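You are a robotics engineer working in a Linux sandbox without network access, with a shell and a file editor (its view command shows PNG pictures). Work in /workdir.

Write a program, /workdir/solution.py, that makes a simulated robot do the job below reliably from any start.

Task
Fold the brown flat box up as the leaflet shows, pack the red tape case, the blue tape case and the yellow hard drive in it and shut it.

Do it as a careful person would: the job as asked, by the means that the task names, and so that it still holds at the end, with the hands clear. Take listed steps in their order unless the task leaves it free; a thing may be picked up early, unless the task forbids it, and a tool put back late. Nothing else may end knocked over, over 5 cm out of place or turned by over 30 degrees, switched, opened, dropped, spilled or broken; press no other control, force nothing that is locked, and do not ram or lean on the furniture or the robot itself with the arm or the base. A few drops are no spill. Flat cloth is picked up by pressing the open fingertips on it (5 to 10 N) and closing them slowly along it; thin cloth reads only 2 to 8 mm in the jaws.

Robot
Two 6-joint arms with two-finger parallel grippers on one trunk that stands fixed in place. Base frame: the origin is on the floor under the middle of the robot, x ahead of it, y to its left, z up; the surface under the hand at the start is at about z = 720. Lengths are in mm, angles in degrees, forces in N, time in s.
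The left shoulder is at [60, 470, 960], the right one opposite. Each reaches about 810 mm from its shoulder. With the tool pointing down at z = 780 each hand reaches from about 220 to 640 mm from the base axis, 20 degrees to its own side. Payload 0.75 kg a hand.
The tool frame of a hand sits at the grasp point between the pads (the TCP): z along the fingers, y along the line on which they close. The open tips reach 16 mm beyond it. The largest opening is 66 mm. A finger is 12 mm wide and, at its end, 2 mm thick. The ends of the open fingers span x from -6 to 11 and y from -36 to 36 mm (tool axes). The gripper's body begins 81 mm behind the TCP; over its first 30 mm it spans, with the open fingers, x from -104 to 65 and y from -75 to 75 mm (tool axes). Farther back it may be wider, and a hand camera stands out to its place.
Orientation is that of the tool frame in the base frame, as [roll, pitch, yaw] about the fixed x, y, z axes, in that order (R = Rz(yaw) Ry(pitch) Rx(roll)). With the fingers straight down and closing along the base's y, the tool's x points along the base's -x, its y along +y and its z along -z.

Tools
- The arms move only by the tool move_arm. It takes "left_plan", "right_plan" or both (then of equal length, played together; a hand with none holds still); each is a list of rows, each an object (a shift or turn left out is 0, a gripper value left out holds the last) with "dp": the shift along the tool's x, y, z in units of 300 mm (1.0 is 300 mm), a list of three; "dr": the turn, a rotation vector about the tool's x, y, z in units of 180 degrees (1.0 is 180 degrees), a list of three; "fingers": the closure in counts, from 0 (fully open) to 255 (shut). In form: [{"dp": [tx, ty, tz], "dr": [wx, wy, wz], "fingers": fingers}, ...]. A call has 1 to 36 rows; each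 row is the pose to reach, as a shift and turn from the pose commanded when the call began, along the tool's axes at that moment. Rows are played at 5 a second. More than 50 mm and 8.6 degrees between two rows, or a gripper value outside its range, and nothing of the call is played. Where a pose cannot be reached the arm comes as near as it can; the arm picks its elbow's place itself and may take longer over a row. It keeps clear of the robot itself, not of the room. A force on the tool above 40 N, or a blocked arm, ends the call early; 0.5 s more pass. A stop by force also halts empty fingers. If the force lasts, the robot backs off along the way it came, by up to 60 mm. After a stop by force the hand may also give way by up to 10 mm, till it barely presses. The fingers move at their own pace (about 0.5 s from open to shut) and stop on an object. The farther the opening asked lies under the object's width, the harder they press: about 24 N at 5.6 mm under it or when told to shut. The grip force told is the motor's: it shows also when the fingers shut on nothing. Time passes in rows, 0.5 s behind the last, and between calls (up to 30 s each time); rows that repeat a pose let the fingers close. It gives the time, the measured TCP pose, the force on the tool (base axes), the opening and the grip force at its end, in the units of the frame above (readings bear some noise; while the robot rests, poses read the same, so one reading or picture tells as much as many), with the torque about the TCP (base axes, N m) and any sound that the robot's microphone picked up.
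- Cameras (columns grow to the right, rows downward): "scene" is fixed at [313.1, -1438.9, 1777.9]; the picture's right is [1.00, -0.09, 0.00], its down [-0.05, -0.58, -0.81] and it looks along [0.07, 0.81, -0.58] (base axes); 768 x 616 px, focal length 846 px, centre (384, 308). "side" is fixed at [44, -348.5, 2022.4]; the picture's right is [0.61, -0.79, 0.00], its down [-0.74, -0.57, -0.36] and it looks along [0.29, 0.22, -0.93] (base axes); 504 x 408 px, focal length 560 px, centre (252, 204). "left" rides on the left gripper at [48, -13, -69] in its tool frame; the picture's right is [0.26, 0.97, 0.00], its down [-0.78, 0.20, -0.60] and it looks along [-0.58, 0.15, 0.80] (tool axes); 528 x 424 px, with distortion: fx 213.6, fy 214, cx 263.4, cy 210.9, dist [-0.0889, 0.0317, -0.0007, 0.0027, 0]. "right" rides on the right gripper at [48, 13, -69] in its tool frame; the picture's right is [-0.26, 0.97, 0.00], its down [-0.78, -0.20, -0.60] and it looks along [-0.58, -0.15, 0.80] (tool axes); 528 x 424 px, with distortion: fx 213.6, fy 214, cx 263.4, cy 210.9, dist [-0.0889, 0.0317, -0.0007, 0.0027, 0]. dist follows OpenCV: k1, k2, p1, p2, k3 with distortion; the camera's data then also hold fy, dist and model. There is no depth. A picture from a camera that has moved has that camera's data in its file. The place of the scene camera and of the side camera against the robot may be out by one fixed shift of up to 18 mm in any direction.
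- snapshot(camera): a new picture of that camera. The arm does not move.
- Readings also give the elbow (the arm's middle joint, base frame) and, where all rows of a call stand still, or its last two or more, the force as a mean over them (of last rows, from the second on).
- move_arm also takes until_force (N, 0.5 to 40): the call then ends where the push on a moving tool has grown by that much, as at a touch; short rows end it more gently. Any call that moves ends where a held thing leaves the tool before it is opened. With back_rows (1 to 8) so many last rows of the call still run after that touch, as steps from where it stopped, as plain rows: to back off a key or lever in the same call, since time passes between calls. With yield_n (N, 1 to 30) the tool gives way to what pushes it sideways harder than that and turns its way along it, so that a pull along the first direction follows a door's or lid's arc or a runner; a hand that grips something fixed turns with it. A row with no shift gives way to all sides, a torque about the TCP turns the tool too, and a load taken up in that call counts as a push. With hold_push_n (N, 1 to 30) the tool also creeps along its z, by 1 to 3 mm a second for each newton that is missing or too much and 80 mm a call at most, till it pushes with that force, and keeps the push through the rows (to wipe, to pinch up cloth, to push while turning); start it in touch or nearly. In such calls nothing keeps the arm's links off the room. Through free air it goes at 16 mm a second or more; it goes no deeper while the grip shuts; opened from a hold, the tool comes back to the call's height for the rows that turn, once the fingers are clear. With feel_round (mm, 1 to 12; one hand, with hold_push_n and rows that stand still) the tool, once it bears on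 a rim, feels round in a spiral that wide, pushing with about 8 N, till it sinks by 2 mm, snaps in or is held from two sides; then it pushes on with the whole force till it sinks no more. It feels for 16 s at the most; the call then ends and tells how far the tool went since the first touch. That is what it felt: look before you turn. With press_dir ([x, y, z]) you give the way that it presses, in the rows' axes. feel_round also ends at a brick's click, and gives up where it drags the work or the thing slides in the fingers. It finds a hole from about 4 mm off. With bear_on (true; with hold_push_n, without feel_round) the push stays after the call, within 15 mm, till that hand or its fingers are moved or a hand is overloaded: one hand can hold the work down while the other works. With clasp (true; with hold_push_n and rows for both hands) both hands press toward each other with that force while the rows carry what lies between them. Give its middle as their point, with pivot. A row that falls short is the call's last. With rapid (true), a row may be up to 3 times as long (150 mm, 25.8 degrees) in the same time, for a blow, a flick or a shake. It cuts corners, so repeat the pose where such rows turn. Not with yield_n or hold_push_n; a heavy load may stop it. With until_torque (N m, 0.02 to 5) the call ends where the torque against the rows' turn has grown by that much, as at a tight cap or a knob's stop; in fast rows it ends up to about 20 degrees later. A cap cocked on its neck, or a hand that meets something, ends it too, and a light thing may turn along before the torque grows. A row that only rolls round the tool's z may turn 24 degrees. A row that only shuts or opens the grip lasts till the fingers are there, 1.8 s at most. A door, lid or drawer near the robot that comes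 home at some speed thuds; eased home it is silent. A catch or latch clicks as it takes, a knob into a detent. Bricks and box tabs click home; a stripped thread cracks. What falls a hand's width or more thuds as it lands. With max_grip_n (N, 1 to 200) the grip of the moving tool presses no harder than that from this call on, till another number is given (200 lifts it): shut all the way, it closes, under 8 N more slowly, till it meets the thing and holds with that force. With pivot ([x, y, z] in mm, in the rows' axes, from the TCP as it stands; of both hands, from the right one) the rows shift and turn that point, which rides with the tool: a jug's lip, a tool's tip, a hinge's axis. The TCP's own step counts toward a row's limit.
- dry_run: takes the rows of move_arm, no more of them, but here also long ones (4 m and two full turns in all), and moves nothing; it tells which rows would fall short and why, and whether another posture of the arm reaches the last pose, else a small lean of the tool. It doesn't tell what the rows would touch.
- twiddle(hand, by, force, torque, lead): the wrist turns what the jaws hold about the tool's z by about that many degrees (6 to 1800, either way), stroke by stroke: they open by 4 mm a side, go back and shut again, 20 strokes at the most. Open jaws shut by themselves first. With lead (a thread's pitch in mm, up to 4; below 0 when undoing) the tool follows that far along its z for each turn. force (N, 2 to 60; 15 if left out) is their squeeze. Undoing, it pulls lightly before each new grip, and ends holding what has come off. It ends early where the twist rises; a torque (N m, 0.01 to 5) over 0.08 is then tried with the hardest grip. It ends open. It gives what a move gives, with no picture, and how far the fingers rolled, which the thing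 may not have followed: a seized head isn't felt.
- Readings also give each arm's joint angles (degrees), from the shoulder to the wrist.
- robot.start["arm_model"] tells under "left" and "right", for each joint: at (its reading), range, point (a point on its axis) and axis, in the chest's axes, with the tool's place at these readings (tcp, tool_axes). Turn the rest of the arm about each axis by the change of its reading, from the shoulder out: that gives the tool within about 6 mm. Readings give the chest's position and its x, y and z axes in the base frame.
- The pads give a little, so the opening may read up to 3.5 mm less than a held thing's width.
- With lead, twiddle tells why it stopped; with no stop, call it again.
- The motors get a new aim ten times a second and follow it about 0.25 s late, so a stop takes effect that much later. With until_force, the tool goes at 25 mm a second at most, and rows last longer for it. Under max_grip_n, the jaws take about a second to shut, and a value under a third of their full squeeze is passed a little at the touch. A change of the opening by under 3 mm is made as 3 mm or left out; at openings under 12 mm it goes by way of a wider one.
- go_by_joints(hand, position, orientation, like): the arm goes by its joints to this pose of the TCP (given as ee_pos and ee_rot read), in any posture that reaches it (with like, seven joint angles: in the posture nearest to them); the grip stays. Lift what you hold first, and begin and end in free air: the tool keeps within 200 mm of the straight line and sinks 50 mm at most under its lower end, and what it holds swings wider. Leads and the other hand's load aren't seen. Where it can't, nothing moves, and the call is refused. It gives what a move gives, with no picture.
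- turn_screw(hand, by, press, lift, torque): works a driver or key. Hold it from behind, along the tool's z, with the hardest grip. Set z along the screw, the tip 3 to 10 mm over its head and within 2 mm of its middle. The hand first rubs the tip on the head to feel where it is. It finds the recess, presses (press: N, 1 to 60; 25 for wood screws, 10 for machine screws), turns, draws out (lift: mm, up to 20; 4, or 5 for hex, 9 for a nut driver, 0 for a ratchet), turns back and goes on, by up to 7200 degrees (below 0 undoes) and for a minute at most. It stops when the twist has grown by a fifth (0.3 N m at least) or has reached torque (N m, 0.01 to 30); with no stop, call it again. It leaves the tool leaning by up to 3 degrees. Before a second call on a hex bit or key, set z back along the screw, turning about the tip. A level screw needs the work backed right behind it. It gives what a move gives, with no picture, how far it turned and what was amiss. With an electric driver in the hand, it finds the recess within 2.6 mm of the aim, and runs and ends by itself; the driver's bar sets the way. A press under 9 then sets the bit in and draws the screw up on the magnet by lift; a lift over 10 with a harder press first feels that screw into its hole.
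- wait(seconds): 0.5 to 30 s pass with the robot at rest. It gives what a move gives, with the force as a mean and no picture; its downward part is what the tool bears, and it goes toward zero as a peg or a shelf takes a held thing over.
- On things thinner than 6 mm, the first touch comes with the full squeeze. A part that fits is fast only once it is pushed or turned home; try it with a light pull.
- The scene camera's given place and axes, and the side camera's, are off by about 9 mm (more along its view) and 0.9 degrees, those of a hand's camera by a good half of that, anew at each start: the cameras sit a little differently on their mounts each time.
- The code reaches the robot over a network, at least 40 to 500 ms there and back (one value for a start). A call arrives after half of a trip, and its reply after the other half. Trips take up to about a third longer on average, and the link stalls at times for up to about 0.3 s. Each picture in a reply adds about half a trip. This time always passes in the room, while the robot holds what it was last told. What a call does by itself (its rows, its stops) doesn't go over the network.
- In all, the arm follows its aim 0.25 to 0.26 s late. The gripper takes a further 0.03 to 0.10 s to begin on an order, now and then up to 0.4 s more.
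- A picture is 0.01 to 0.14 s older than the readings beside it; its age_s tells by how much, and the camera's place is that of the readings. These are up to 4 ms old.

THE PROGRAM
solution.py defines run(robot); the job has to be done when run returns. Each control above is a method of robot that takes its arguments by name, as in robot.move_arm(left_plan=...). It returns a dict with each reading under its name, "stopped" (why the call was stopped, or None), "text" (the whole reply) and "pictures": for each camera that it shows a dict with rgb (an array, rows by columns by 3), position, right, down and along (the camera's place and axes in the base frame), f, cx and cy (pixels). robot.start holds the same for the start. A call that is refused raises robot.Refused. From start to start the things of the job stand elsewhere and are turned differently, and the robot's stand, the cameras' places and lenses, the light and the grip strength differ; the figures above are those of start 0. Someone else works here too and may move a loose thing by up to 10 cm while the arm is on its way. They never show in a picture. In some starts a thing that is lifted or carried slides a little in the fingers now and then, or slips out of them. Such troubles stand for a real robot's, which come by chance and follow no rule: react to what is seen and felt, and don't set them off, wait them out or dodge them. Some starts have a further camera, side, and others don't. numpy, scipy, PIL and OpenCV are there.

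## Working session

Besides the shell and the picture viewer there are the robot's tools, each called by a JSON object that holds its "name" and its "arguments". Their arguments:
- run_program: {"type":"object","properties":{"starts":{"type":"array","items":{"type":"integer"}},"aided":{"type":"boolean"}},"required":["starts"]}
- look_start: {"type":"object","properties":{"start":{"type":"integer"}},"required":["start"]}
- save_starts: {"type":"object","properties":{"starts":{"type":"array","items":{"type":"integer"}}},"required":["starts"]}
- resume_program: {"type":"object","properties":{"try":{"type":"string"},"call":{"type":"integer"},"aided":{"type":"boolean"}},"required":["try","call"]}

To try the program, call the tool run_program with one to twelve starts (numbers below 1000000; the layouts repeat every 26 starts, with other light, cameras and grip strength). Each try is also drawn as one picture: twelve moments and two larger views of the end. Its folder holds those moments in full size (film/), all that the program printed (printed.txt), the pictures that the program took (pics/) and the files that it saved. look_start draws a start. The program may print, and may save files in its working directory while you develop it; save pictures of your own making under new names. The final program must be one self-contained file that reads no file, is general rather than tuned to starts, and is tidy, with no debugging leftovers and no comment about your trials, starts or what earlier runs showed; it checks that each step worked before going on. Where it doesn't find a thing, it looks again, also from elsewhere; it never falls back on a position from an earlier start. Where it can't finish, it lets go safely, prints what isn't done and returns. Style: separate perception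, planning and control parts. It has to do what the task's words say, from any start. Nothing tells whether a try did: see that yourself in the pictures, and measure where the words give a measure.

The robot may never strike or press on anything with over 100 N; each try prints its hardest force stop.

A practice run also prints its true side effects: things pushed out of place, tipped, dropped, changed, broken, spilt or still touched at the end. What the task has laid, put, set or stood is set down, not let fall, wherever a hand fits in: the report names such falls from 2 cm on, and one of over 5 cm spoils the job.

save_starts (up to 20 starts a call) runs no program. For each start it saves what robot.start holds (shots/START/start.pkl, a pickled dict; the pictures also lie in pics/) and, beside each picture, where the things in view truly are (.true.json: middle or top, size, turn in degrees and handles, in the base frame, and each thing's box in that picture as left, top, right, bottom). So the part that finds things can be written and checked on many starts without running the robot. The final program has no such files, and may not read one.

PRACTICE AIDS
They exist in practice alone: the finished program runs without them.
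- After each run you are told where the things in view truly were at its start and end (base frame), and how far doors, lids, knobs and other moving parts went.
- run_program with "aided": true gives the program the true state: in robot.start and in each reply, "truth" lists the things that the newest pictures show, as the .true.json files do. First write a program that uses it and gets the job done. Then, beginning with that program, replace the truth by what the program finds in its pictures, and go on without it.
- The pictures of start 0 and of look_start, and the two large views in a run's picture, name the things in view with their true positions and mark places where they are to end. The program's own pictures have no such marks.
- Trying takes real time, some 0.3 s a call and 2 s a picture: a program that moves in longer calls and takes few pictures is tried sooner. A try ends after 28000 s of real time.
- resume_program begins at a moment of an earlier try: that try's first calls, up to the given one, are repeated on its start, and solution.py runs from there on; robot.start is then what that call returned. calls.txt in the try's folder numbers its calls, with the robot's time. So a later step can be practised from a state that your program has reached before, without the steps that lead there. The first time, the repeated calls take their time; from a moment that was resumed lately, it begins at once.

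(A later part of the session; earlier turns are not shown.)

```bash
cd /workdir; cat src/00_head.py src/10_geometry.py src/20_arms.py src/30_box.py
```

```text
"""Folds a flat mailer box up, packs three things in it and shuts it, with two soft arms.

The file has five parts: models (geometry, arms, box), perception, planning, control, and the job.
Lengths are in mm, angles in degrees, forces in N.
"""
import copy
import functools
import heapq
import itertools
import re
from dataclasses import dataclass, field, replace
from typing import NamedTuple

import cv2
import numpy as np
from scipy.optimize import least_squares
from scipy.spatial.distance import cdist
from scipy.spatial.transform import Rotation


class Mishap(Exception):
    """A step did not go as planned; it may be tried again after a fresh look."""


class Stuck(Exception):
    """The job cannot go on."""
# ======================================================================================================
# Models: geometry
# ======================================================================================================

TABLE = 720.0
TABLE_EDGE = 205.0
UP = np.array([0.0, 0.0, 1.0])


def sin(angle):
    return np.sin(np.radians(angle))


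def cos(angle):
    return np.cos(np.radians(angle))


def atan2(y, x):
    return np.degrees(np.arctan2(y, x))


def wrap(angle, period=360.0):
    return (angle + period / 2) % period - period / 2


def heading(angle):
    return np.array([cos(angle), sin(angle)])


def unit(v):
    return np.asarray(v, float) / np.linalg.norm(v)


def _turn(angle, i, j):
    R = np.zeros((*np.shape(angle), 3, 3))
    R[..., i, i] = R[..., j, j] = cos(angle)
    R[..., j, i] = sin(angle)
    R[..., i, j], R[..., 3 - i - j, 3 - i - j] = -R[..., j, i], 1
    return R


def rx(angle):
    return _turn(angle, 1, 2)


def ry(angle):
    return _turn(angle, 2, 0)


def rz(angle):
    return _turn(angle, 0, 1)


def rotvec(R):
    return np.degrees(Rotation.from_matrix(R).as_rotvec())


def from_rotvec(v):
    return cv2.Rodrigues(np.radians(np.asarray(v, float)))[0]


def axes(z, y):
    """The rotation with this z axis and a y axis as near as can be to y."""
    z = unit(z)
    y = unit(y - z * (z @ y))
    return np.column_stack([np.cross(y, z), y, z])


def pose(p=(0, 0, 0), R=None):
    T = np.eye(4)
    T[:3, 3] = p
    if R is not None:
        T[:3, :3] = R
    return T


def inv(T):
    return pose(-T[:3, :3].T @ T[:3, 3], T[:3, :3].T)


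def apply(T, points):
    return np.asarray(points, float) @ T[:3, :3].T + T[:3, 3]


def shift_of(x):
    """The pose for six numbers: a shift and a rotation vector."""
    return pose(x[:3], from_rotvec(x[3:6]))


def numbers_of(T):
    return np.concatenate([T[:3, 3], rotvec(T[:3, :3])])


def blend(A, B, t):
    return pose(A[:3, 3] + (B[:3, 3] - A[:3, 3]) * t, A[:3, :3] @ from_rotvec(rotvec(A[:3, :3].T @ B[:3, :3]) * t))


def apart(A, B):
    """Distance and angle between two poses."""
    cosine = (np.sum(A[:3, :3] * B[:3, :3]) - 1) / 2
    return np.linalg.norm(A[:3, 3] - B[:3, 3]), np.degrees(np.arccos(np.clip(cosine, -1, 1)))


def raised(T, height):
    return pose(UP * height) @ T


def lying(place, z=TABLE):
    """The pose of something that lies level at a place (x, y, yaw)."""
    return pose([place[0], place[1], z], rz(place[2]))


def place_of(T):
    return np.array([T[0, 3], T[1, 3], atan2(T[1, 0], T[0, 0])])


def grid(xs, ys, zs):
    return np.array(list(itertools.product(xs, ys, zs)), float)


def inside(polygon, points):
    x, y = points[..., 0], points[..., 1]
    hit = np.zeros(x.shape, bool)
    for (x0, y0), (x1, y1) in zip(polygon, np.roll(polygon, -1, 0)):
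        if y0 != y1:
            hit ^= ((y0 > y) != (y1 > y)) & (x < x0 + (y - y0) * (x1 - x0) / (y1 - y0))
    return hit


class Block(NamedTuple):
    """A cuboid: the pose of its middle and its half sizes."""
    pose: np.ndarray
    half: np.ndarray

    @property
    def corners(self):
        return apply(self.pose, grid(*[(-1, 1)] * 3) * self.half)

    def distance(self, points):
        x, y, z = np.moveaxis(np.abs((points - self.pose[:3, 3]) @ self.pose[:3, :3]) - self.half, -1, 0)
        outside = np.sqrt(np.maximum(x, 0) ** 2 + np.maximum(y, 0) ** 2 + np.maximum(z, 0) ** 2)
        return outside + np.minimum(np.maximum(np.maximum(x, y), z), 0)
# ======================================================================================================
# Models: the arms
# ======================================================================================================

SIDES = ("left", "right")
OTHER = {"left": "right", "right": "left"}
MIRROR = {"left": -1.0, "right": 1.0}
SHOULDER = {side: np.array([60.0, -470.0 * MIRROR[side], 960.0]) for side in SIDES}
UPPER_ARM = np.array([60.0, 0.0, 300.0])
FOREARM, HAND = 300.0, 199.8
JOINT_RANGE = np.array([[-175, 175], [-104, 70], [2, 178], [-175, 175], [-105, 126], [-175, 175]], float)
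STAND = Block(pose([-30, 0, 800]), np.array([212.0, 660.0, 32.0]))
OPEN = 66.0
TIP = np.array([2.5, 0.0, 16.0])        # midway between the fingertips, in the tool frame
DOWN = np.diag([-1.0, 1.0, -1.0])


def chain(side, q):
    """Elbow, wrist and the tool's orientation at these joint angles, or at several sets of them."""
    q, m = np.moveaxis(q, -1, 0), MIRROR[side]
    R = rz(m * q[0]) @ ry(q[1])
    elbow = SHOULDER[side] + R @ UPPER_ARM
    R = R @ ry(q[2])
    return elbow, elbow + R[..., 2] * FOREARM, R @ rz(m * q[3]) @ ry(q[4]) @ rz(m * q[5])


def tool_pose(side, q):
    _, wrist, R = chain(side, q)
    return pose(wrist + R[:, 2] * HAND, R)


def solve_joints(side, T):
    """Joint angles for one tool pose or many, with the elbow up; NaN for those out of reach."""
    m = MIRROR[side]
    x, y, z = np.moveaxis(T[..., :3, 3] - T[..., :3, 2] * HAND - SHOULDER[side], -1, 0)
    upper, crook = np.linalg.norm(UPPER_ARM), atan2(UPPER_ARM[0], UPPER_ARM[2])
    c = (x * x + y * y + z * z - upper ** 2 - FOREARM ** 2) / (2 * upper * FOREARM)
    bend = np.degrees(np.arccos(np.where(np.abs(c) <= 1, c, np.nan)))
    q1, q3 = atan2(y, x), bend + crook
    q2 = atan2(np.hypot(x, y), z) - atan2(FOREARM * sin(bend), upper + FOREARM * c) - crook
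    M = np.moveaxis(ry(-q2 - q3) @ rz(-q1) @ T[..., :3, :3], (-2, -1), (0, 1))
    q4, q5, q6 = atan2(M[1, 2], M[0, 2]), atan2(np.hypot(M[0, 2], M[1, 2]), M[2, 2]), atan2(M[2, 1], -M[2, 0])
    return np.stack([m * q1, q2, q3, m * q4, q5, m * q6], -1)


def flipped(q):
    """The other posture of the wrist that gives the same tool pose."""
    return wrap(q * [1, 1, 1, 1, -1, 1] + [0, 0, 0, 180, 0, 180])


def joints_for(side, T, near=None):
    """Joint angles for a tool pose, with the wrist nearest to 'near'; None out of reach."""
    q = solve_joints(side, T)
    if np.isnan(q).any():
        return None
    return q if near is None else near + min((wrap(q - near), wrap(flipped(q) - near)), key=lambda step: np.abs(step).sum())


def jacobian(side, q, point):
    """How far a point of the tool moves for a degree of each joint."""
    here = apply(tool_pose(side, q), point)
    return np.array([apply(tool_pose(side, q + step), point) - here for step in np.eye(6) * 1e-3]).T * 1e3


def tips_at(point, R):
    """The tool pose that has the middle between its fingertips at this point."""
    return pose(np.asarray(point, float) - R @ TIP, R)


def finger_outline(back):
    """Extent of a finger so far behind its tip: from and to along x, inner and outer face along y."""
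    depths = [0, 66, 72, 88]
    return (np.interp(back, depths, [-3.5, -27, -19, -19]), np.interp(back, depths, [8.5, 29, 19, 19]),
            0.078 * back, min(1.6 + 0.42 * back, 26.0))


def _finger_skin():
    points = []
    for back in (0, 8, 16, 25, 34, 44, 55, 66, 88):
        low, high, inner, outer = finger_outline(back)
        points.append(grid((low, high), (inner, outer), [TIP[2] - back]))
    return np.vstack(points)


def _palm_skin(side):
    camera = grid((-13, 13), (-13, 13), (-10, 12)) + [52, 13 * MIRROR[side], -76]
    return np.vstack([grid((-20, 20), np.linspace(-75, 75, 7), (-73, -100)), grid((-40, 28), (-24, 24), (-90, -135)),
                      grid((-65, -85, -105), (-23, 0, 23), (-100, -140)), grid([-116], (-23, 23), (-112, -125)),
                      grid((-28, 28), (-28, 28), (-165, -200, -225)), camera])


FINGER_SKIN = _finger_skin()
PALM_SKIN = {side: _palm_skin(side) for side in SIDES}
LINK_RADIUS = 38.0


def arm_solids(side, q, gap):
    """Sets of points whose hulls cover an arm in a picture: the two fingers first, then the palm and the links."""
    (elbow, wrist, _), T = chain(side, q), tool_pose(side, q)
    finger = np.vstack([FINGER_SKIN, grid((-30, 30), (8, 50), (-52, -75))]) + [0, gap / 2, 0]
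    joints, cube = [SHOULDER[side] - 130 * UP, SHOULDER[side], elbow, wrist], grid(*[(-LINK_RADIUS, LINK_RADIUS)] * 3)
    return [apply(T, part) for part in (finger, finger * [1, -1, 1], PALM_SKIN[side])] + [
        np.vstack([a + cube, b + cube]) for a, b in zip(joints, joints[1:])]


def hand_skin(side, poses, gaps):
    """Points on the fingers and points on the palm of a hand, at all of some tool poses."""
    finger = FINGER_SKIN + np.multiply.outer(gaps, [[0, 0.5, 0]])
    return [(part @ poses[:, :3, :3].transpose(0, 2, 1) + poses[:, None, :3, 3]).reshape(-1, 3)
            for part in (np.hstack([finger, finger * [1, -1, 1]]), PALM_SKIN[side])]


def link_points(side, way):
    """Points along the middle of the upper arm and the forearm, at all of some sets of joint angles."""
    elbow, wrist, _ = chain(side, way)
    spaced = lambda a, b, shares: (a + np.multiply.outer(shares, b - a)).reshape(-1, 3)
    return np.vstack([spaced(SHOULDER[side], elbow, np.arange(2, 7) / 6), spaced(elbow, wrist, np.arange(1, 9) / 8)])


def least_distance(points, others):
    """Between two sets of points, as far as it is under 100 mm."""
    near = lambda a, b: a[((a > b.min(0, initial=np.inf) - 100) & (a < b.max(0, initial=-np.inf) + 100)).all(1)]
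    points = near(points, others)
    return cdist(points, near(others, points)).min(initial=100.0)


class ArmShape(NamedTuple):
    """Points on the skin of the fingers and of the palm, and points along the middle of the links."""
    fingers: np.ndarray
    palm: np.ndarray
    links: np.ndarray

    @classmethod
    def at(cls, side, way, gap):
        poses = np.array([tool_pose(side, q) for q in way])
        return cls(*hand_skin(side, poses, np.full(len(way), gap)), link_points(side, np.array(way)))

    @property
    def hand(self):
        return np.vstack([self.fingers, self.palm])

    def links_distance(self, other):
        """The least distance between two arms, but for that between their hands."""
        return min(least_distance(self.links, other.hand), least_distance(other.links, self.hand),
                   least_distance(self.links, other.links) - LINK_RADIUS + 2) - LINK_RADIUS - 2

    def distance_to_arm(self, other):
        return min(self.links_distance(other), least_distance(self.hand, other.hand) - 4)
# ======================================================================================================
# Models: the box and the scene
# ======================================================================================================

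CARD = 3.0


class Panel(NamedTuple):
    """A panel of the blank, in the box's frame: origin under the floor's middle, y toward the lid."""
    parent: str
    hinge: tuple            # a point of its crease
    axis: tuple             # folding up turns it about this direction
    outline: np.ndarray     # anticlockwise, as it lies in the flat blank


def _panels():
    mirrored = lambda half: [(-x, y) for x, y in reversed(half)]
    whole = lambda half: np.array(half + mirrored(half), float)
    panels = {
        "floor": Panel("", (0, 0), (1, 0), whole([(101.5, -76.5), (101.5, 76.5)])),
        "front": Panel("floor", (0, -76.5), (-1, 0), whole([(102.8, -119.4), (102.8, -76.5)])),
        "top": Panel("front", (0, -119.4), (-1, 0), whole([(99.1, -126.3), (99.5, -119.4)])),
        "inner": Panel("top", (0, -126.3), (-1, 0), whole([(39.5, -167), (40, -169.9), (73, -169.9), (73.5, -167),
                                                           (96.3, -167), (99.1, -126.3)])),
        "back": Panel("floor", (0, 76.5), (1, 0), whole([(102.8, 76.5), (102.8, 119.6)])),
        "lid": Panel("back", (0, 119.6), (1, 0), whole([(97, 119.6), (97, 262.5)])),
        "tuck": Panel("lid", (0, 262.5), (1, 0), whole([(92.5, 262.5), (81, 299.2)])),
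    }
    side = [(101.5, -73.2), (145, -73.2), (145, 73.2), (101.5, 73.2)]
    front_ear = [(105, -73.2), (105, -128.7), (132.8, -128.7), (143.1, -109), (143.1, -73.2)]
    back_ear = [(105, 73.2), (143.1, 73.2), (143.1, 104.7), (133.2, 124.7), (105, 124.7)]
    wing = [(97, 125.5), (104.5, 127.6), (111.2, 131.8), (117.6, 138.6), (123.3, 147.1), (128.4, 156),
            (132.6, 165.6), (132.6, 244.1), (97, 257.8)]
    for sign, name in ((1, "right"), (-1, "left")):
        own = lambda half: np.array(half if sign > 0 else mirrored(half), float)
        panels[name + " side"] = Panel("floor", (sign * 101.5, 0), (0, -sign), own(side))
        panels[name + " front ear"] = Panel(name + " side", (0, -73.2), (-1, 0), own(front_ear))
        panels[name + " back ear"] = Panel(name + " side", (0, 73.2), (1, 0), own(back_ear))
        panels[name + " wing"] = Panel("lid", (sign * 97, 0), (0, -sign), own(wing))
    return panels


PANELS = _panels()
CREASES = [name for name in PANELS if name != "floor"]
EARS = [name for name in PANELS if name.endswith("ear")]
WALLS = ("left side", "right side", "front", "inner")
WALL = 44.5                 # height of the standing walls
TAB = 2.9                   # so far the tabs stand out from the inner wall


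def crease_frame(name, along=0.0):
    """A frame under a crease of the flat blank: x out over the flap, y along the crease, z up."""
    panel = PANELS[name]
    y = -np.array([*panel.axis, 0.0])
    return pose(np.array([*panel.hinge, 0.0]) + np.abs(y) * along, np.column_stack([np.cross(y, UP), y, UP]))


def flap_length(name):
    """From a crease to the free edge of its flap. The wall top is taken together with the inner wall."""
    frame = crease_frame(name)
    outline = PANELS["inner" if name == "top" else name].outline
    return ((outline - frame[:2, 3]) @ frame[:2, 0]).max() - TAB * (name == "top")


def panel_poses(angles):
    """For each panel, the move that takes it from the flat blank to where it is folded."""
    poses = {"floor": np.eye(4)}
    for name in CREASES:
        panel = PANELS[name]
        point = np.array([*panel.hinge, CARD / 2])
        R = from_rotvec(np.array([*panel.axis, 0.0]) * angles[name])
        poses[name] = poses[panel.parent] @ pose(point - R @ point, R)
    return poses


ITEM_SIZES = {"red tape case": (79.0, 54.0, 16.0), "blue tape case": (79.0, 54.0, 16.0),
              "yellow hard drive": (90.0, 48.0, 16.0)}


def item_block(name, foot):
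    """The block of an item, from the pose of the middle of its underside."""
    half = np.array(ITEM_SIZES[name]) / 2
    return Block(foot @ pose(UP * half[2]), half)


class Clutter(NamedTuple):
    """The low things on the table, as a map of the distance to the nearest of them."""
    corner: np.ndarray
    room: np.ndarray
    PITCH, HEIGHT = 2.5, 13.0

    def distance(self, points):
        cells = np.clip((points[..., :2] - self.corner) / self.PITCH + 0.5, 0, np.array(self.room.shape) - 1).astype(int)
        return np.hypot(self.room[cells[..., 0], cells[..., 1]], np.maximum(points[..., 2] - TABLE - self.HEIGHT, 0))


@dataclass
class Scene:
    """What is known of the things on the table."""
    box: np.ndarray = field(default_factory=lambda: np.eye(4))
    angles: dict = field(default_factory=lambda: dict.fromkeys(CREASES, 0.0))
    items: dict = field(default_factory=dict)       # name: pose of the middle of its underside
    packed: list = field(default_factory=list)
    bystanders: dict = field(default_factory=dict)  # name: block or map of something that has to stay where it is

    def bend(self, name):
        """The angle of a flap. The two creases of the narrow wall top count as one."""
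        return self.angles[name] + self.angles["inner"] * (name == "top")

    def panel_blocks(self, names):
        poses, blocks = panel_poses(self.angles), []
        for name in names:
            low, high = PANELS[name].outline.min(0), PANELS[name].outline.max(0)
            blocks.append(Block(self.box @ poses[name] @ pose([*(low + high) / 2, CARD / 2]),
                                np.array([*(high - low) / 2, CARD / 2])))
        return blocks

    def move_box(self, box):
        for name in self.packed:
            self.items[name] = box @ inv(self.box) @ self.items[name]
        self.box = box

    def pose_of(self, item=None):
        return self.box if item is None else self.items[item]

    def obstacles(self):
        loose = {name: item_block(name, T) for name, T in self.items.items() if name not in self.packed}
        return {**self.bystanders, **loose}
```

```bash
cd /workdir; cat src/40_views.py src/42_shapes.py
```

```text
# ======================================================================================================
# Perception: pictures, and two ways to find a known shape in them
# ======================================================================================================

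def ramp(x, low, high):
    return np.clip((x - low) / (high - low), 0, 1)


class View:
    """A picture freed of distortion, the pose of its camera, and maps (0 to 1) of what its pixels look like."""

    def __init__(self, name, picture, camera, grey):
        self.name, self.camera = name, camera
        self.slack = np.repeat([0.8, 0.2] if name in SIDES else [0.3, 0.02], 3)     # how well that pose is known
        distortion, self.centre = np.array(picture.get("dist", np.zeros(5))), np.array([picture["cx"], picture["cy"]]) - 0.5
        self.focal = picture["f"] * (0.94 if distortion.any() else 1.0)
        lens = lambda fx, fy: np.array([[fx, 0, self.centre[0]], [0, fy, self.centre[1]], [0, 0, 1]])
        rgba = np.dstack([picture["rgb"], np.ones(picture["rgb"].shape[:2])]).astype("f4")
        rgba = cv2.undistort(rgba, lens(picture["f"], picture.get("fy", picture["f"])), distortion, None, lens(self.focal, self.focal))
        red, green, blue, filled = cv2.split(cv2.GaussianBlur(rgba, (0, 0), 0.8))
        self.known = cv2.erode((filled > 0.99).astype("f4"), np.ones((5, 5)), borderValue=0)
        self.light, self.lit = 0.6 * red + 0.4 * green, ramp(np.maximum(red, blue), 22, 45)
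        self.tint = np.log(np.dstack([(red + 6) / (green + 6), (green + 6) / (blue + 6)])) - np.float32(grey)
        x, y = cv2.split(self.tint)
        self.colours = {"red": ramp(x - 1.2 * np.abs(y), 0.12, 0.35) * self.lit,
                        "blue": ramp(-x - y, 0.16, 0.4) * ramp(-y, 0.05, 0.15) * self.lit,
                        "yellow": ramp(y - 1.6 * np.abs(x), 0.22, 0.42) * self.lit}
        self.card = ramp(0.5 * x + 0.87 * y, 0.07, 0.17) * ramp(y - 0.35 * x, 0, 0.08) * (1 - self.colours["yellow"]) * self.lit
        level = np.percentile(self.light[self.card > 0.8], 70) if (self.card > 0.8).sum() > 500 else 190.0
        self.white = ramp(self.light / level, 0.75, 0.95) * ramp(np.hypot(x, y), 0.16, 0.1)
        self.foreign = cv2.dilate(np.max([self.white, *self.colours.values()], 0), np.ones((3, 3)))
        self.hide([], 0)

    def pixels(self, local):
        """Where points, given in the camera's frame, lie in the picture."""
        return local[..., :2] * (self.focal / np.maximum(local[..., 2:], 1e-3)) + self.centre

    def project(self, points):
        return self.pixels(apply(inv(self.camera), points))

    def sample(self, image, pixels):
        """The values of a map at some pixels; zero outside the picture."""
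        rows = np.clip(pixels, -9, 9999).astype("f4").reshape(len(pixels), -1, 2) if pixels.size else None
        return np.zeros(pixels.shape[:-1]) if rows is None else cv2.remap(image, rows, None, cv2.INTER_LINEAR).reshape(pixels.shape[:-1])

    def hide(self, solids, margin):
        """Marks as unknown what lies behind the convex hulls of some sets of points, with a margin in pixels."""
        free = np.ones(self.known.shape, "u1")
        for points in solids:
            local = apply(inv(self.camera), points)
            front, behind = local[local[:, 2] > 8][:, None], local[local[:, 2] <= 8]
            if len(front):
                cuts = front + (behind - front) * (front[..., 2:] - 8) / (front[..., 2:] - behind[:, 2:])
                pixels = self.pixels(np.vstack([front[:, 0], cuts.reshape(-1, 3)]))
                cv2.fillConvexPoly(free, cv2.convexHull(pixels.round().astype("i4")), 0)
        self.known = self.known * cv2.erode(free, cv2.getStructuringElement(cv2.MORPH_ELLIPSE, (2 * margin + 1,) * 2))
        self.plain = self.known * ramp(self.foreign, 0.8, 0.5)      # either the box or what it stands on
        self.bare = self.plain * (self.lit - self.card)

    def slopes(self, image, pixels, normals, offsets):
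        """How a map falls across some edges, at several distances from them; and its mean there."""
        across = np.concatenate([offsets[:1] - [1, 0.5], offsets, offsets[-1:] + [0.5, 1]])
        places = pixels[:, None] + across[:, None] * normals[:, None]
        along = 2 * normals[:, None, ::-1] * [1, -1]
        profile = sum(self.sample(image, places + k * along) for k in (-1, 0, 1)) / 3
        return profile[:, :-4] - profile[:, 4:], (profile[:, :-4] + profile[:, 4:]) / 2


class Probe(NamedTuple):
    """Points that ride on a thing, and the map of a view that tells how well each pixel suits them."""
    view: View
    points: np.ndarray
    suits: np.ndarray


def search(probes, middle, spans, steps):
    """The level place (x, y, yaw) near a middle at which the probes collect the most, and how much that is."""
    xs, ys, yaws = (m + np.arange(-(span // step), span // step + 1) * step for m, span, step in zip(middle, spans, steps))
    shifts, total = grid(xs, ys, [TABLE]), np.zeros((len(yaws), len(xs) * len(ys)))
    for view, points, suits in probes:
        moved = apply(inv(view.camera), shifts)[:, None].astype("f4")
        for row, yaw in zip(total, yaws if len(points) else ()):
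            row += view.sample(suits, view.pixels(moved + (points @ rz(yaw).T @ view.camera[:3, :3]).astype("f4"))).sum(1)
    turn, shift = np.unravel_index(total.argmax(), total.shape)
    return np.array([*shifts[shift, :2], yaws[turn]]), total.max()


class Edges(NamedTuple):
    """The points of a thing's edges that a camera sees, in the frames of the thing's parts.

    Each has three places: on the edge, a little farther along it with the outside to the right, and across the rim.
    """
    part: np.ndarray
    places: np.ndarray

    def at(self, poses):
        T = poses[self.part]
        return self.places @ T[:, :3, :3].transpose(0, 2, 1) + T[:, None, :3, 3]

    def drawn(self, view, poses):
        """In a picture: their pixels, their outward normals, their lengths, and the widths of their rims."""
        pixels, onward, beyond = view.project(self.at(poses)).transpose(1, 0, 2)
        lengths = np.linalg.norm(onward - pixels, axis=1) + 1e-9
        normals = (onward - pixels)[:, ::-1] * [-1, 1] / lengths[:, None]
        return pixels, normals, lengths, np.maximum(((beyond - pixels) * normals).sum(1), 0)


class Fit(NamedTuple):
    x: np.ndarray
    cameras: list               # the corrected pose of each view's camera
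    information: np.ndarray     # of the pictures, on x and then on each camera's six numbers
    spread: np.ndarray          # how well x is known
    found: int                  # edge points that agree with the pictures
    sought: int


def match(shape, view, x, reach):
    """The visible edges of a shape, and for each the edge of the picture that lies within a reach (mm) of it."""
    poses = shape.poses(x)
    edges = shape.edges(poses, view)
    pixels, normals, lengths, rims = edges.drawn(view, poses)
    scale = view.focal / np.maximum(apply(inv(view.camera), edges.at(poses)[:, 0])[:, 2], 30)
    reaches = np.clip(reach * scale, 2.0, 30.0)
    offsets = np.arange(-np.ceil(reaches.max(initial=2)), np.ceil(reaches.max(initial=2)) + 0.1, 0.5)
    strength = shape.strength(view, pixels, normals, rims, offsets)
    rows, best = np.arange(len(pixels)), (strength * ramp(np.abs(offsets) / reaches[:, None], 1.6, 0.4)).argmax(1)
    before, peak, after = (strength[rows, np.clip(best + k, 0, len(offsets) - 1)] for k in (-1, 0, 1))
    offset = offsets[best] + np.clip((before - after) / np.minimum(before - 2 * peak + after, -1e-6), -2, 2) / 4
    noise = np.hypot(np.hypot(0.3, 0.35 * scale), (reaches - 2) / 4)
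    return edges, pixels + offset[:, None] * normals, normals, ramp(peak, 0.25, 1) * np.minimum(lengths / 3, 1), noise


def fit(shape, views, x, spread, reaches):
    """Moves the numbers x of a shape, and each camera a little, until the shape's edges lie on those in the views."""
    count, views = len(x), [copy.copy(view) for view in views]
    given, prior = [view.camera for view in views], np.concatenate([spread] + [view.slack for view in views]) ** -2.0
    change = np.zeros(len(prior))
    for reach in reaches:
        matches = [match(shape, view, x + change[:count], reach) for view in views]
        for _ in range(3):
            here, *nudged = (shape.poses(x + change[:count] + step) for step in np.vstack([np.zeros(count), np.eye(count) * 0.01]))
            H, pull, found = np.zeros((len(prior), len(prior))), prior * change, 0
            for index, (view, (edges, aims, normals, weights, noise)) in enumerate(zip(views, matches)):
                points, J = edges.at(here)[:, 0], np.zeros((len(aims), len(prior)))
                local = apply(inv(view.camera), points)
                error = ((view.pixels(local) - aims) * normals).sum(1) / noise
                slope = np.column_stack([normals, -(normals * local[:, :2]).sum(1) / local[:, 2]]) * (view.focal / local[:, 2] / noise)[:, None]
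                for column, poses in enumerate(nudged):
                    J[:, column] = ((edges.at(poses)[:, 0] - points) @ view.camera[:3, :3] * slope).sum(1) / 0.01
                J[:, count + 6 * index:][:, :6] = -np.hstack([slope, np.radians(np.cross(local, slope))])
                share = weights / (1 + (error / 1.5) ** 2) / 8      # neighbouring points err together
                H, pull = H + J.T @ (J * share[:, None]), pull + J.T @ (share * error)
                found += int(((np.abs(error) < 2.5) & (weights > 0.2)).sum())
            change -= np.linalg.solve(H + np.diag(prior), pull)
            for view, camera, shift in zip(views, given, change[count:].reshape(-1, 6)):
                view.camera = camera @ shift_of(shift)
    return Fit(x + change[:count], [view.camera for view in views], H, np.diag(np.linalg.inv(H + np.diag(prior)))[:count] ** 0.5,
               found, sum(len(aims) for _, aims, *_ in matches))
# ======================================================================================================
# Perception: how the box and the other things look
# ======================================================================================================

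NAMES = list(PANELS)
CHART_CORNER = np.array([-160, -190])


def _chart():
    """For each square millimetre of the flat blank, the index of its panel, or -1."""
    cells = grid(range(320), range(510), [0])[:, :2] + CHART_CORNER + 0.5
    return np.max([np.where(inside(PANELS[name].outline, cells), index, -1) for index, name in enumerate(NAMES)], 0).reshape(320, 510)


CHART = _chart()


def panel_at(points):
    cells = np.clip(points[..., :2] - CHART_CORNER, 0, np.array(CHART.shape) - 1).astype(int)
    return CHART[cells[..., 0], cells[..., 1]]


def along_outline(outline, pitch):
    """Points along a polygon, and its direction there."""
    legs = [(a, b, int(np.linalg.norm(b - a) / pitch)) for a, b in zip(outline, np.roll(outline, -1, 0))]
    return np.array([[a + (b - a) * (i + 0.5) / n, unit(b - a)] for a, b, n in legs for i in range(n)]).transpose(1, 0, 2)


def _panel_rims():
    """Points round every panel: its index, the place, the direction, and the panel whose crease it lies on or 0."""
    rims = []
    for index, name in enumerate(NAMES):
        for point, way in zip(*along_outline(PANELS[name].outline, 6)):
            other = panel_at(point + 1.3 * way[::-1] * [1, -1])
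            crease = other if PANELS[NAMES[other]].parent == name else index * (PANELS[name].parent == NAMES[other])
            rims.append((index, [*point, 0], [*way, 0], crease * (other >= 0)))
    return [np.array(column) for column in zip(*rims)]


RIM_PANEL, RIM_POINTS, RIM_WAYS, RIM_CREASE = _panel_rims()
RIM_OUT = np.cross(RIM_WAYS, UP)
FACE_POINTS = np.array([point for point in grid(np.arange(-137, 138, 9.8), np.arange(-161, 295, 9.8), [CARD / 2])
                        if len(set(panel_at(point + grid((-2.5, 2.5), (-2.5, 2.5), [0])))) == 1 and panel_at(point) >= 0])
FACE_PANEL = panel_at(FACE_POINTS)


def on_panels(poses, panels, points):
    return np.einsum("nij,nj->ni", poses[panels, :3, :3], points) + poses[panels, :3, 3]


def behind_card(poses, eye, points, farthest=0.999):
    """For each point, whether the line of sight to it passes through a panel."""
    eyes = np.einsum("pji,pj->pi", poses[:, :3, :3], eye - poses[:, :3, 3])[:, None]
    rays = (points - eye) @ poses[:, :3, :3]
    share = (CARD / 2 - eyes[..., 2]) / np.where(rays[..., 2] == 0, 1e-9, rays[..., 2])
    return ((panel_at(eyes + share[..., None] * rays) == np.arange(len(poses))[:, None]) & (share > 0) & (share < farthest)).any(0)


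class BoxShape:
    """The box in pictures. Its numbers are its place and the angles of its creases."""

    def __init__(self, trusted=NAMES):
        self.trusted = np.isin(RIM_PANEL, [NAMES.index(name) for name in trusted])

    @staticmethod
    def numbers(scene):
        return np.array([*place_of(scene.box), *(scene.angles[name] for name in CREASES)])

    @staticmethod
    def poses(x):
        return lying(x[:3]) @ np.array(list(panel_poses(dict(zip(CREASES, x[3:]))).values()))

    def edges(self, poses, view):
        """The edges of the faces that are turned to the camera. A crease shows as an edge once it is bent."""
        eye, parents = view.camera[:3, 3], [NAMES.index(PANELS[name].parent or name) for name in NAMES]
        bends = np.degrees(np.arccos(np.clip((poses[:, :3, 2] * poses[parents, :3, 2]).sum(1), -1, 1)))[RIM_CREASE]
        upper = (((eye - poses[:, :3, 3]) * poses[:, :3, 2]).sum(1) > CARD / 2)[RIM_PANEL, None]
        near = RIM_POINTS + UP * CARD * upper - RIM_OUT * np.minimum(bends, 90)[:, None] / 60 * np.where(upper, 1, -0.5)
        beyond = near - UP * CARD * np.where(upper, 1, -1) * (RIM_CREASE == 0)[:, None]
        chosen = np.flatnonzero(self.trusted & ((RIM_CREASE == 0) | (bends > 25)))
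        points = on_panels(poses, RIM_PANEL[chosen], (near - RIM_OUT)[chosen])
        shown = view.sample(view.plain, view.project(points)) > 0.9
        chosen = chosen[shown][~behind_card(poses, eye, points[shown])]
        return Edges(RIM_PANEL[chosen], np.stack([near, near + RIM_WAYS * np.where(upper, 3, -3), beyond], 1)[chosen])

    @staticmethod
    def strength(view, pixels, normals, rims, offsets):
        """The rim of corrugated card is dark: the light falls at its inner side, and may rise again at its outer one."""
        fall, inner = view.slopes(view.light, pixels, normals, offsets)
        drop, outer = view.slopes(view.light, pixels + rims[:, None] * normals, normals, offsets)
        return (np.maximum(fall, 0) + np.maximum(-drop, 0)) / ((inner + outer).mean(1, keepdims=True) / 2 + 15) / 0.16

    def agreement(self, x, views):
        """How strongly the views speak for the trusted panels being as x has them."""
        poses, total = self.poses(x), 0.0
        chosen = np.isin(FACE_PANEL, RIM_PANEL[self.trusted])
        faces = on_panels(poses, FACE_PANEL[chosen], FACE_POINTS[chosen])
        for view in views:
            pixels, normals, lengths, rims = self.edges(poses, view).drawn(view, poses)
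            strength = self.strength(view, pixels, normals, rims, np.arange(-1, 1.1, 0.5) if view.name in SIDES else np.arange(-0.5, 0.6, 0.5))
            _, cell, sharing = np.unique((pixels // 3) @ [1, 4096], return_inverse=True, return_counts=True)
            total += (ramp(strength.max(1), 0.2, 1) - 0.4) @ (np.minimum(lengths / 2, 1) / sharing[cell])
            total -= 0.7 * view.sample(view.bare, view.project(faces)).sum()
        return total

    def probes(self, x, views, margin):
        """Points on the card have to look like card, and those beside its outline must not."""
        poses, home, probes = self.poses(x), inv(lying(x[:3])), []
        rim = np.flatnonzero(self.trusted)[::3]
        inner, outer = (on_panels(poses, RIM_PANEL[rim], (RIM_POINTS + UP * CARD / 2 + RIM_OUT * out)[rim]) for out in (-margin, margin))
        for view in views:
            within, beside = (behind_card(poses, view.camera[:3, 3], points, np.inf) for points in (inner, outer))
            probes += [Probe(view, apply(home, inner[within & ~beside]), view.card * view.plain - view.bare),
                       Probe(view, apply(home, inner[within & beside][::3]), -2 * view.bare),
                       Probe(view, apply(home, outer[~beside]), -view.card * view.plain)]
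        return probes


def find_box(shape, views, x, spans):
    """The numbers of the box after a search for its place, within some spans of where x has it, and their score."""
    place, _ = search(shape.probes(x, views, 9), x[:3], spans, (9, 9, 4))
    x = np.concatenate([place, x[3:]])
    place, total = search(shape.probes(x, views, 3.5), place, (9, 9, 5), (3, 3, 1.25))
    return np.concatenate([place, x[3:]]), total


def plate_probes(view, outline, lay, margin, face, beside):
    """Probes for a flat face: points within its outline and points beside it, laid in place by a pose."""
    points, ways = (np.pad(part, ((0, 0), (0, 1))) for part in along_outline(outline, outline.max() / 5))
    out = np.cross(ways, UP) * margin
    return [Probe(view, apply(lay, np.vstack([points - out, points[::2] * 0.5])), face * view.known),
            Probe(view, apply(lay, points + out), beside * view.known)]


def rectangle(length, width):
    return np.array([[1, -1], [1, 1], [-1, 1], [-1, -1]]) * [length / 2, width / 2]


class ItemShape:
    """An item in pictures. Its numbers are its place, the height of its underside, and two tilts."""

    def __init__(self, name, panels):
        self.colour, self.size, self.panels = name.split()[0], np.array(ITEM_SIZES[name]), panels
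        self.top = grid(np.linspace(-0.45, 0.45, 9), np.linspace(-0.45, 0.45, 7), [1]) * self.size

    @staticmethod
    def poses(x):
        return (lying(x[:3], x[3]) @ pose(R=ry(x[4]) @ rx(x[5])))[None]

    def look(self, view):
        return np.maximum(view.colours[self.colour], view.white)

    def edges(self, poses, view):
        """Its outline against what lies behind: the foot of the sides that face the camera, the top of the others."""
        points, ways = (np.pad(part, ((0, 0), (0, 1))) for part in along_outline(rectangle(*self.size[:2]), 4))
        eye = view.camera[:3, 3]
        averted = ((apply(inv(poses[0]), eye) - points) * np.cross(ways, UP)).sum(1) < 0
        points = points + UP * self.size[2] * averted[:, None]
        there = apply(poses[0], points)
        chosen = (view.sample(view.known, view.project(there)) > 0.9) & ~behind_card(self.panels, eye, there)
        return Edges(np.zeros(chosen.sum(), int), np.stack([points, points + 3 * ways, points], 1)[chosen])

    def strength(self, view, pixels, normals, rims, offsets):
        return view.slopes(self.look(view), pixels, normals, offsets)[0] / 0.45

    def probes(self, views, margin):
        probes = []
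        for view in views:
            colour = view.colours[self.colour]
            face = colour + 0.3 * view.white - 0.6 * view.lit * (1 - self.look(view))
            probes += plate_probes(view, rectangle(*self.size[:2]), pose(UP * 22), margin, face, -colour)
        return probes


LEAFLET = (420.0, 297.0)
LEAFLET_LAY = pose(R=rx(60)) @ pose([0, LEAFLET[1] / 2, 0])     # it leans back from its lower edge, toward +y


def find_leaflet(views, near):
    """The block of the bright leaflet that stands on the table; None if no view shows it."""
    def probes(margin):
        return [probe for view in views for bright in [view.light * (1 - 0.5 * view.card) / 255]
                for probe in plate_probes(view, rectangle(*LEAFLET), LEAFLET_LAY, margin, bright - 0.3, 0.3 - np.maximum(bright, 0.3))]

    place, _ = search(probes(25), [near[0] + 150, near[1], -90], (260, 400, 100), (20, 20, 10))
    place, _ = search(probes(10), place, (24, 24, 10), (6, 6, 2))
    place, total = search(probes(4), place, (6, 6, 2), (2, 2, 0.7))
    half = np.array([LEAFLET[0] / 2 + 4, LEAFLET[1] / 2 + 4, 20])
    return Block(lying(place) @ LEAFLET_LAY @ pose([0, 0, 3 - half[2]]), half) if total > 4 else None


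def find_clutter(views, panels):
    """Whatever lies on the grey table beside the box, as the views show it in the main."""
    xs, ys = np.arange(TABLE_EDGE + 30, 820, Clutter.PITCH), np.arange(-760, 560, Clutter.PITCH)
    cells, votes, voters = grid(xs, ys, [TABLE + 6]).reshape(len(xs), len(ys), 3), 0.0, 1e-9
    for view in map(copy.copy, views):
        view.hide([block.corners for block in panels], 4)
        marked = np.maximum(ramp(np.linalg.norm(view.tint, axis=2), 0.17, 0.27) * view.lit, view.white)
        pixels, local = view.project(cells), apply(inv(view.camera), cells)
        weight = view.sample(view.known, pixels) * np.minimum(view.focal * (view.camera[2, 3] - TABLE) / (local ** 2).sum(2), 0.6) ** 2
        votes, voters = votes + weight * cv2.dilate(view.sample(marked, pixels), np.ones((3, 3))), voters + weight
    taken = cv2.morphologyEx((votes > 0.45 * np.maximum(voters, 0.03)).astype("u1"), cv2.MORPH_CLOSE, np.ones((5, 5)))
    filled = np.zeros_like(taken)
    for outline in cv2.findContours(taken, cv2.RETR_EXTERNAL, cv2.CHAIN_APPROX_SIMPLE)[0]:
        if cv2.contourArea(outline) > 12:
            cv2.fillConvexPoly(filled, cv2.convexHull(outline), 1)
    return Clutter(np.array([xs[0], ys[0]]), cv2.distanceTransform(1 - filled, cv2.DIST_L2, 5) * Clutter.PITCH)
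```

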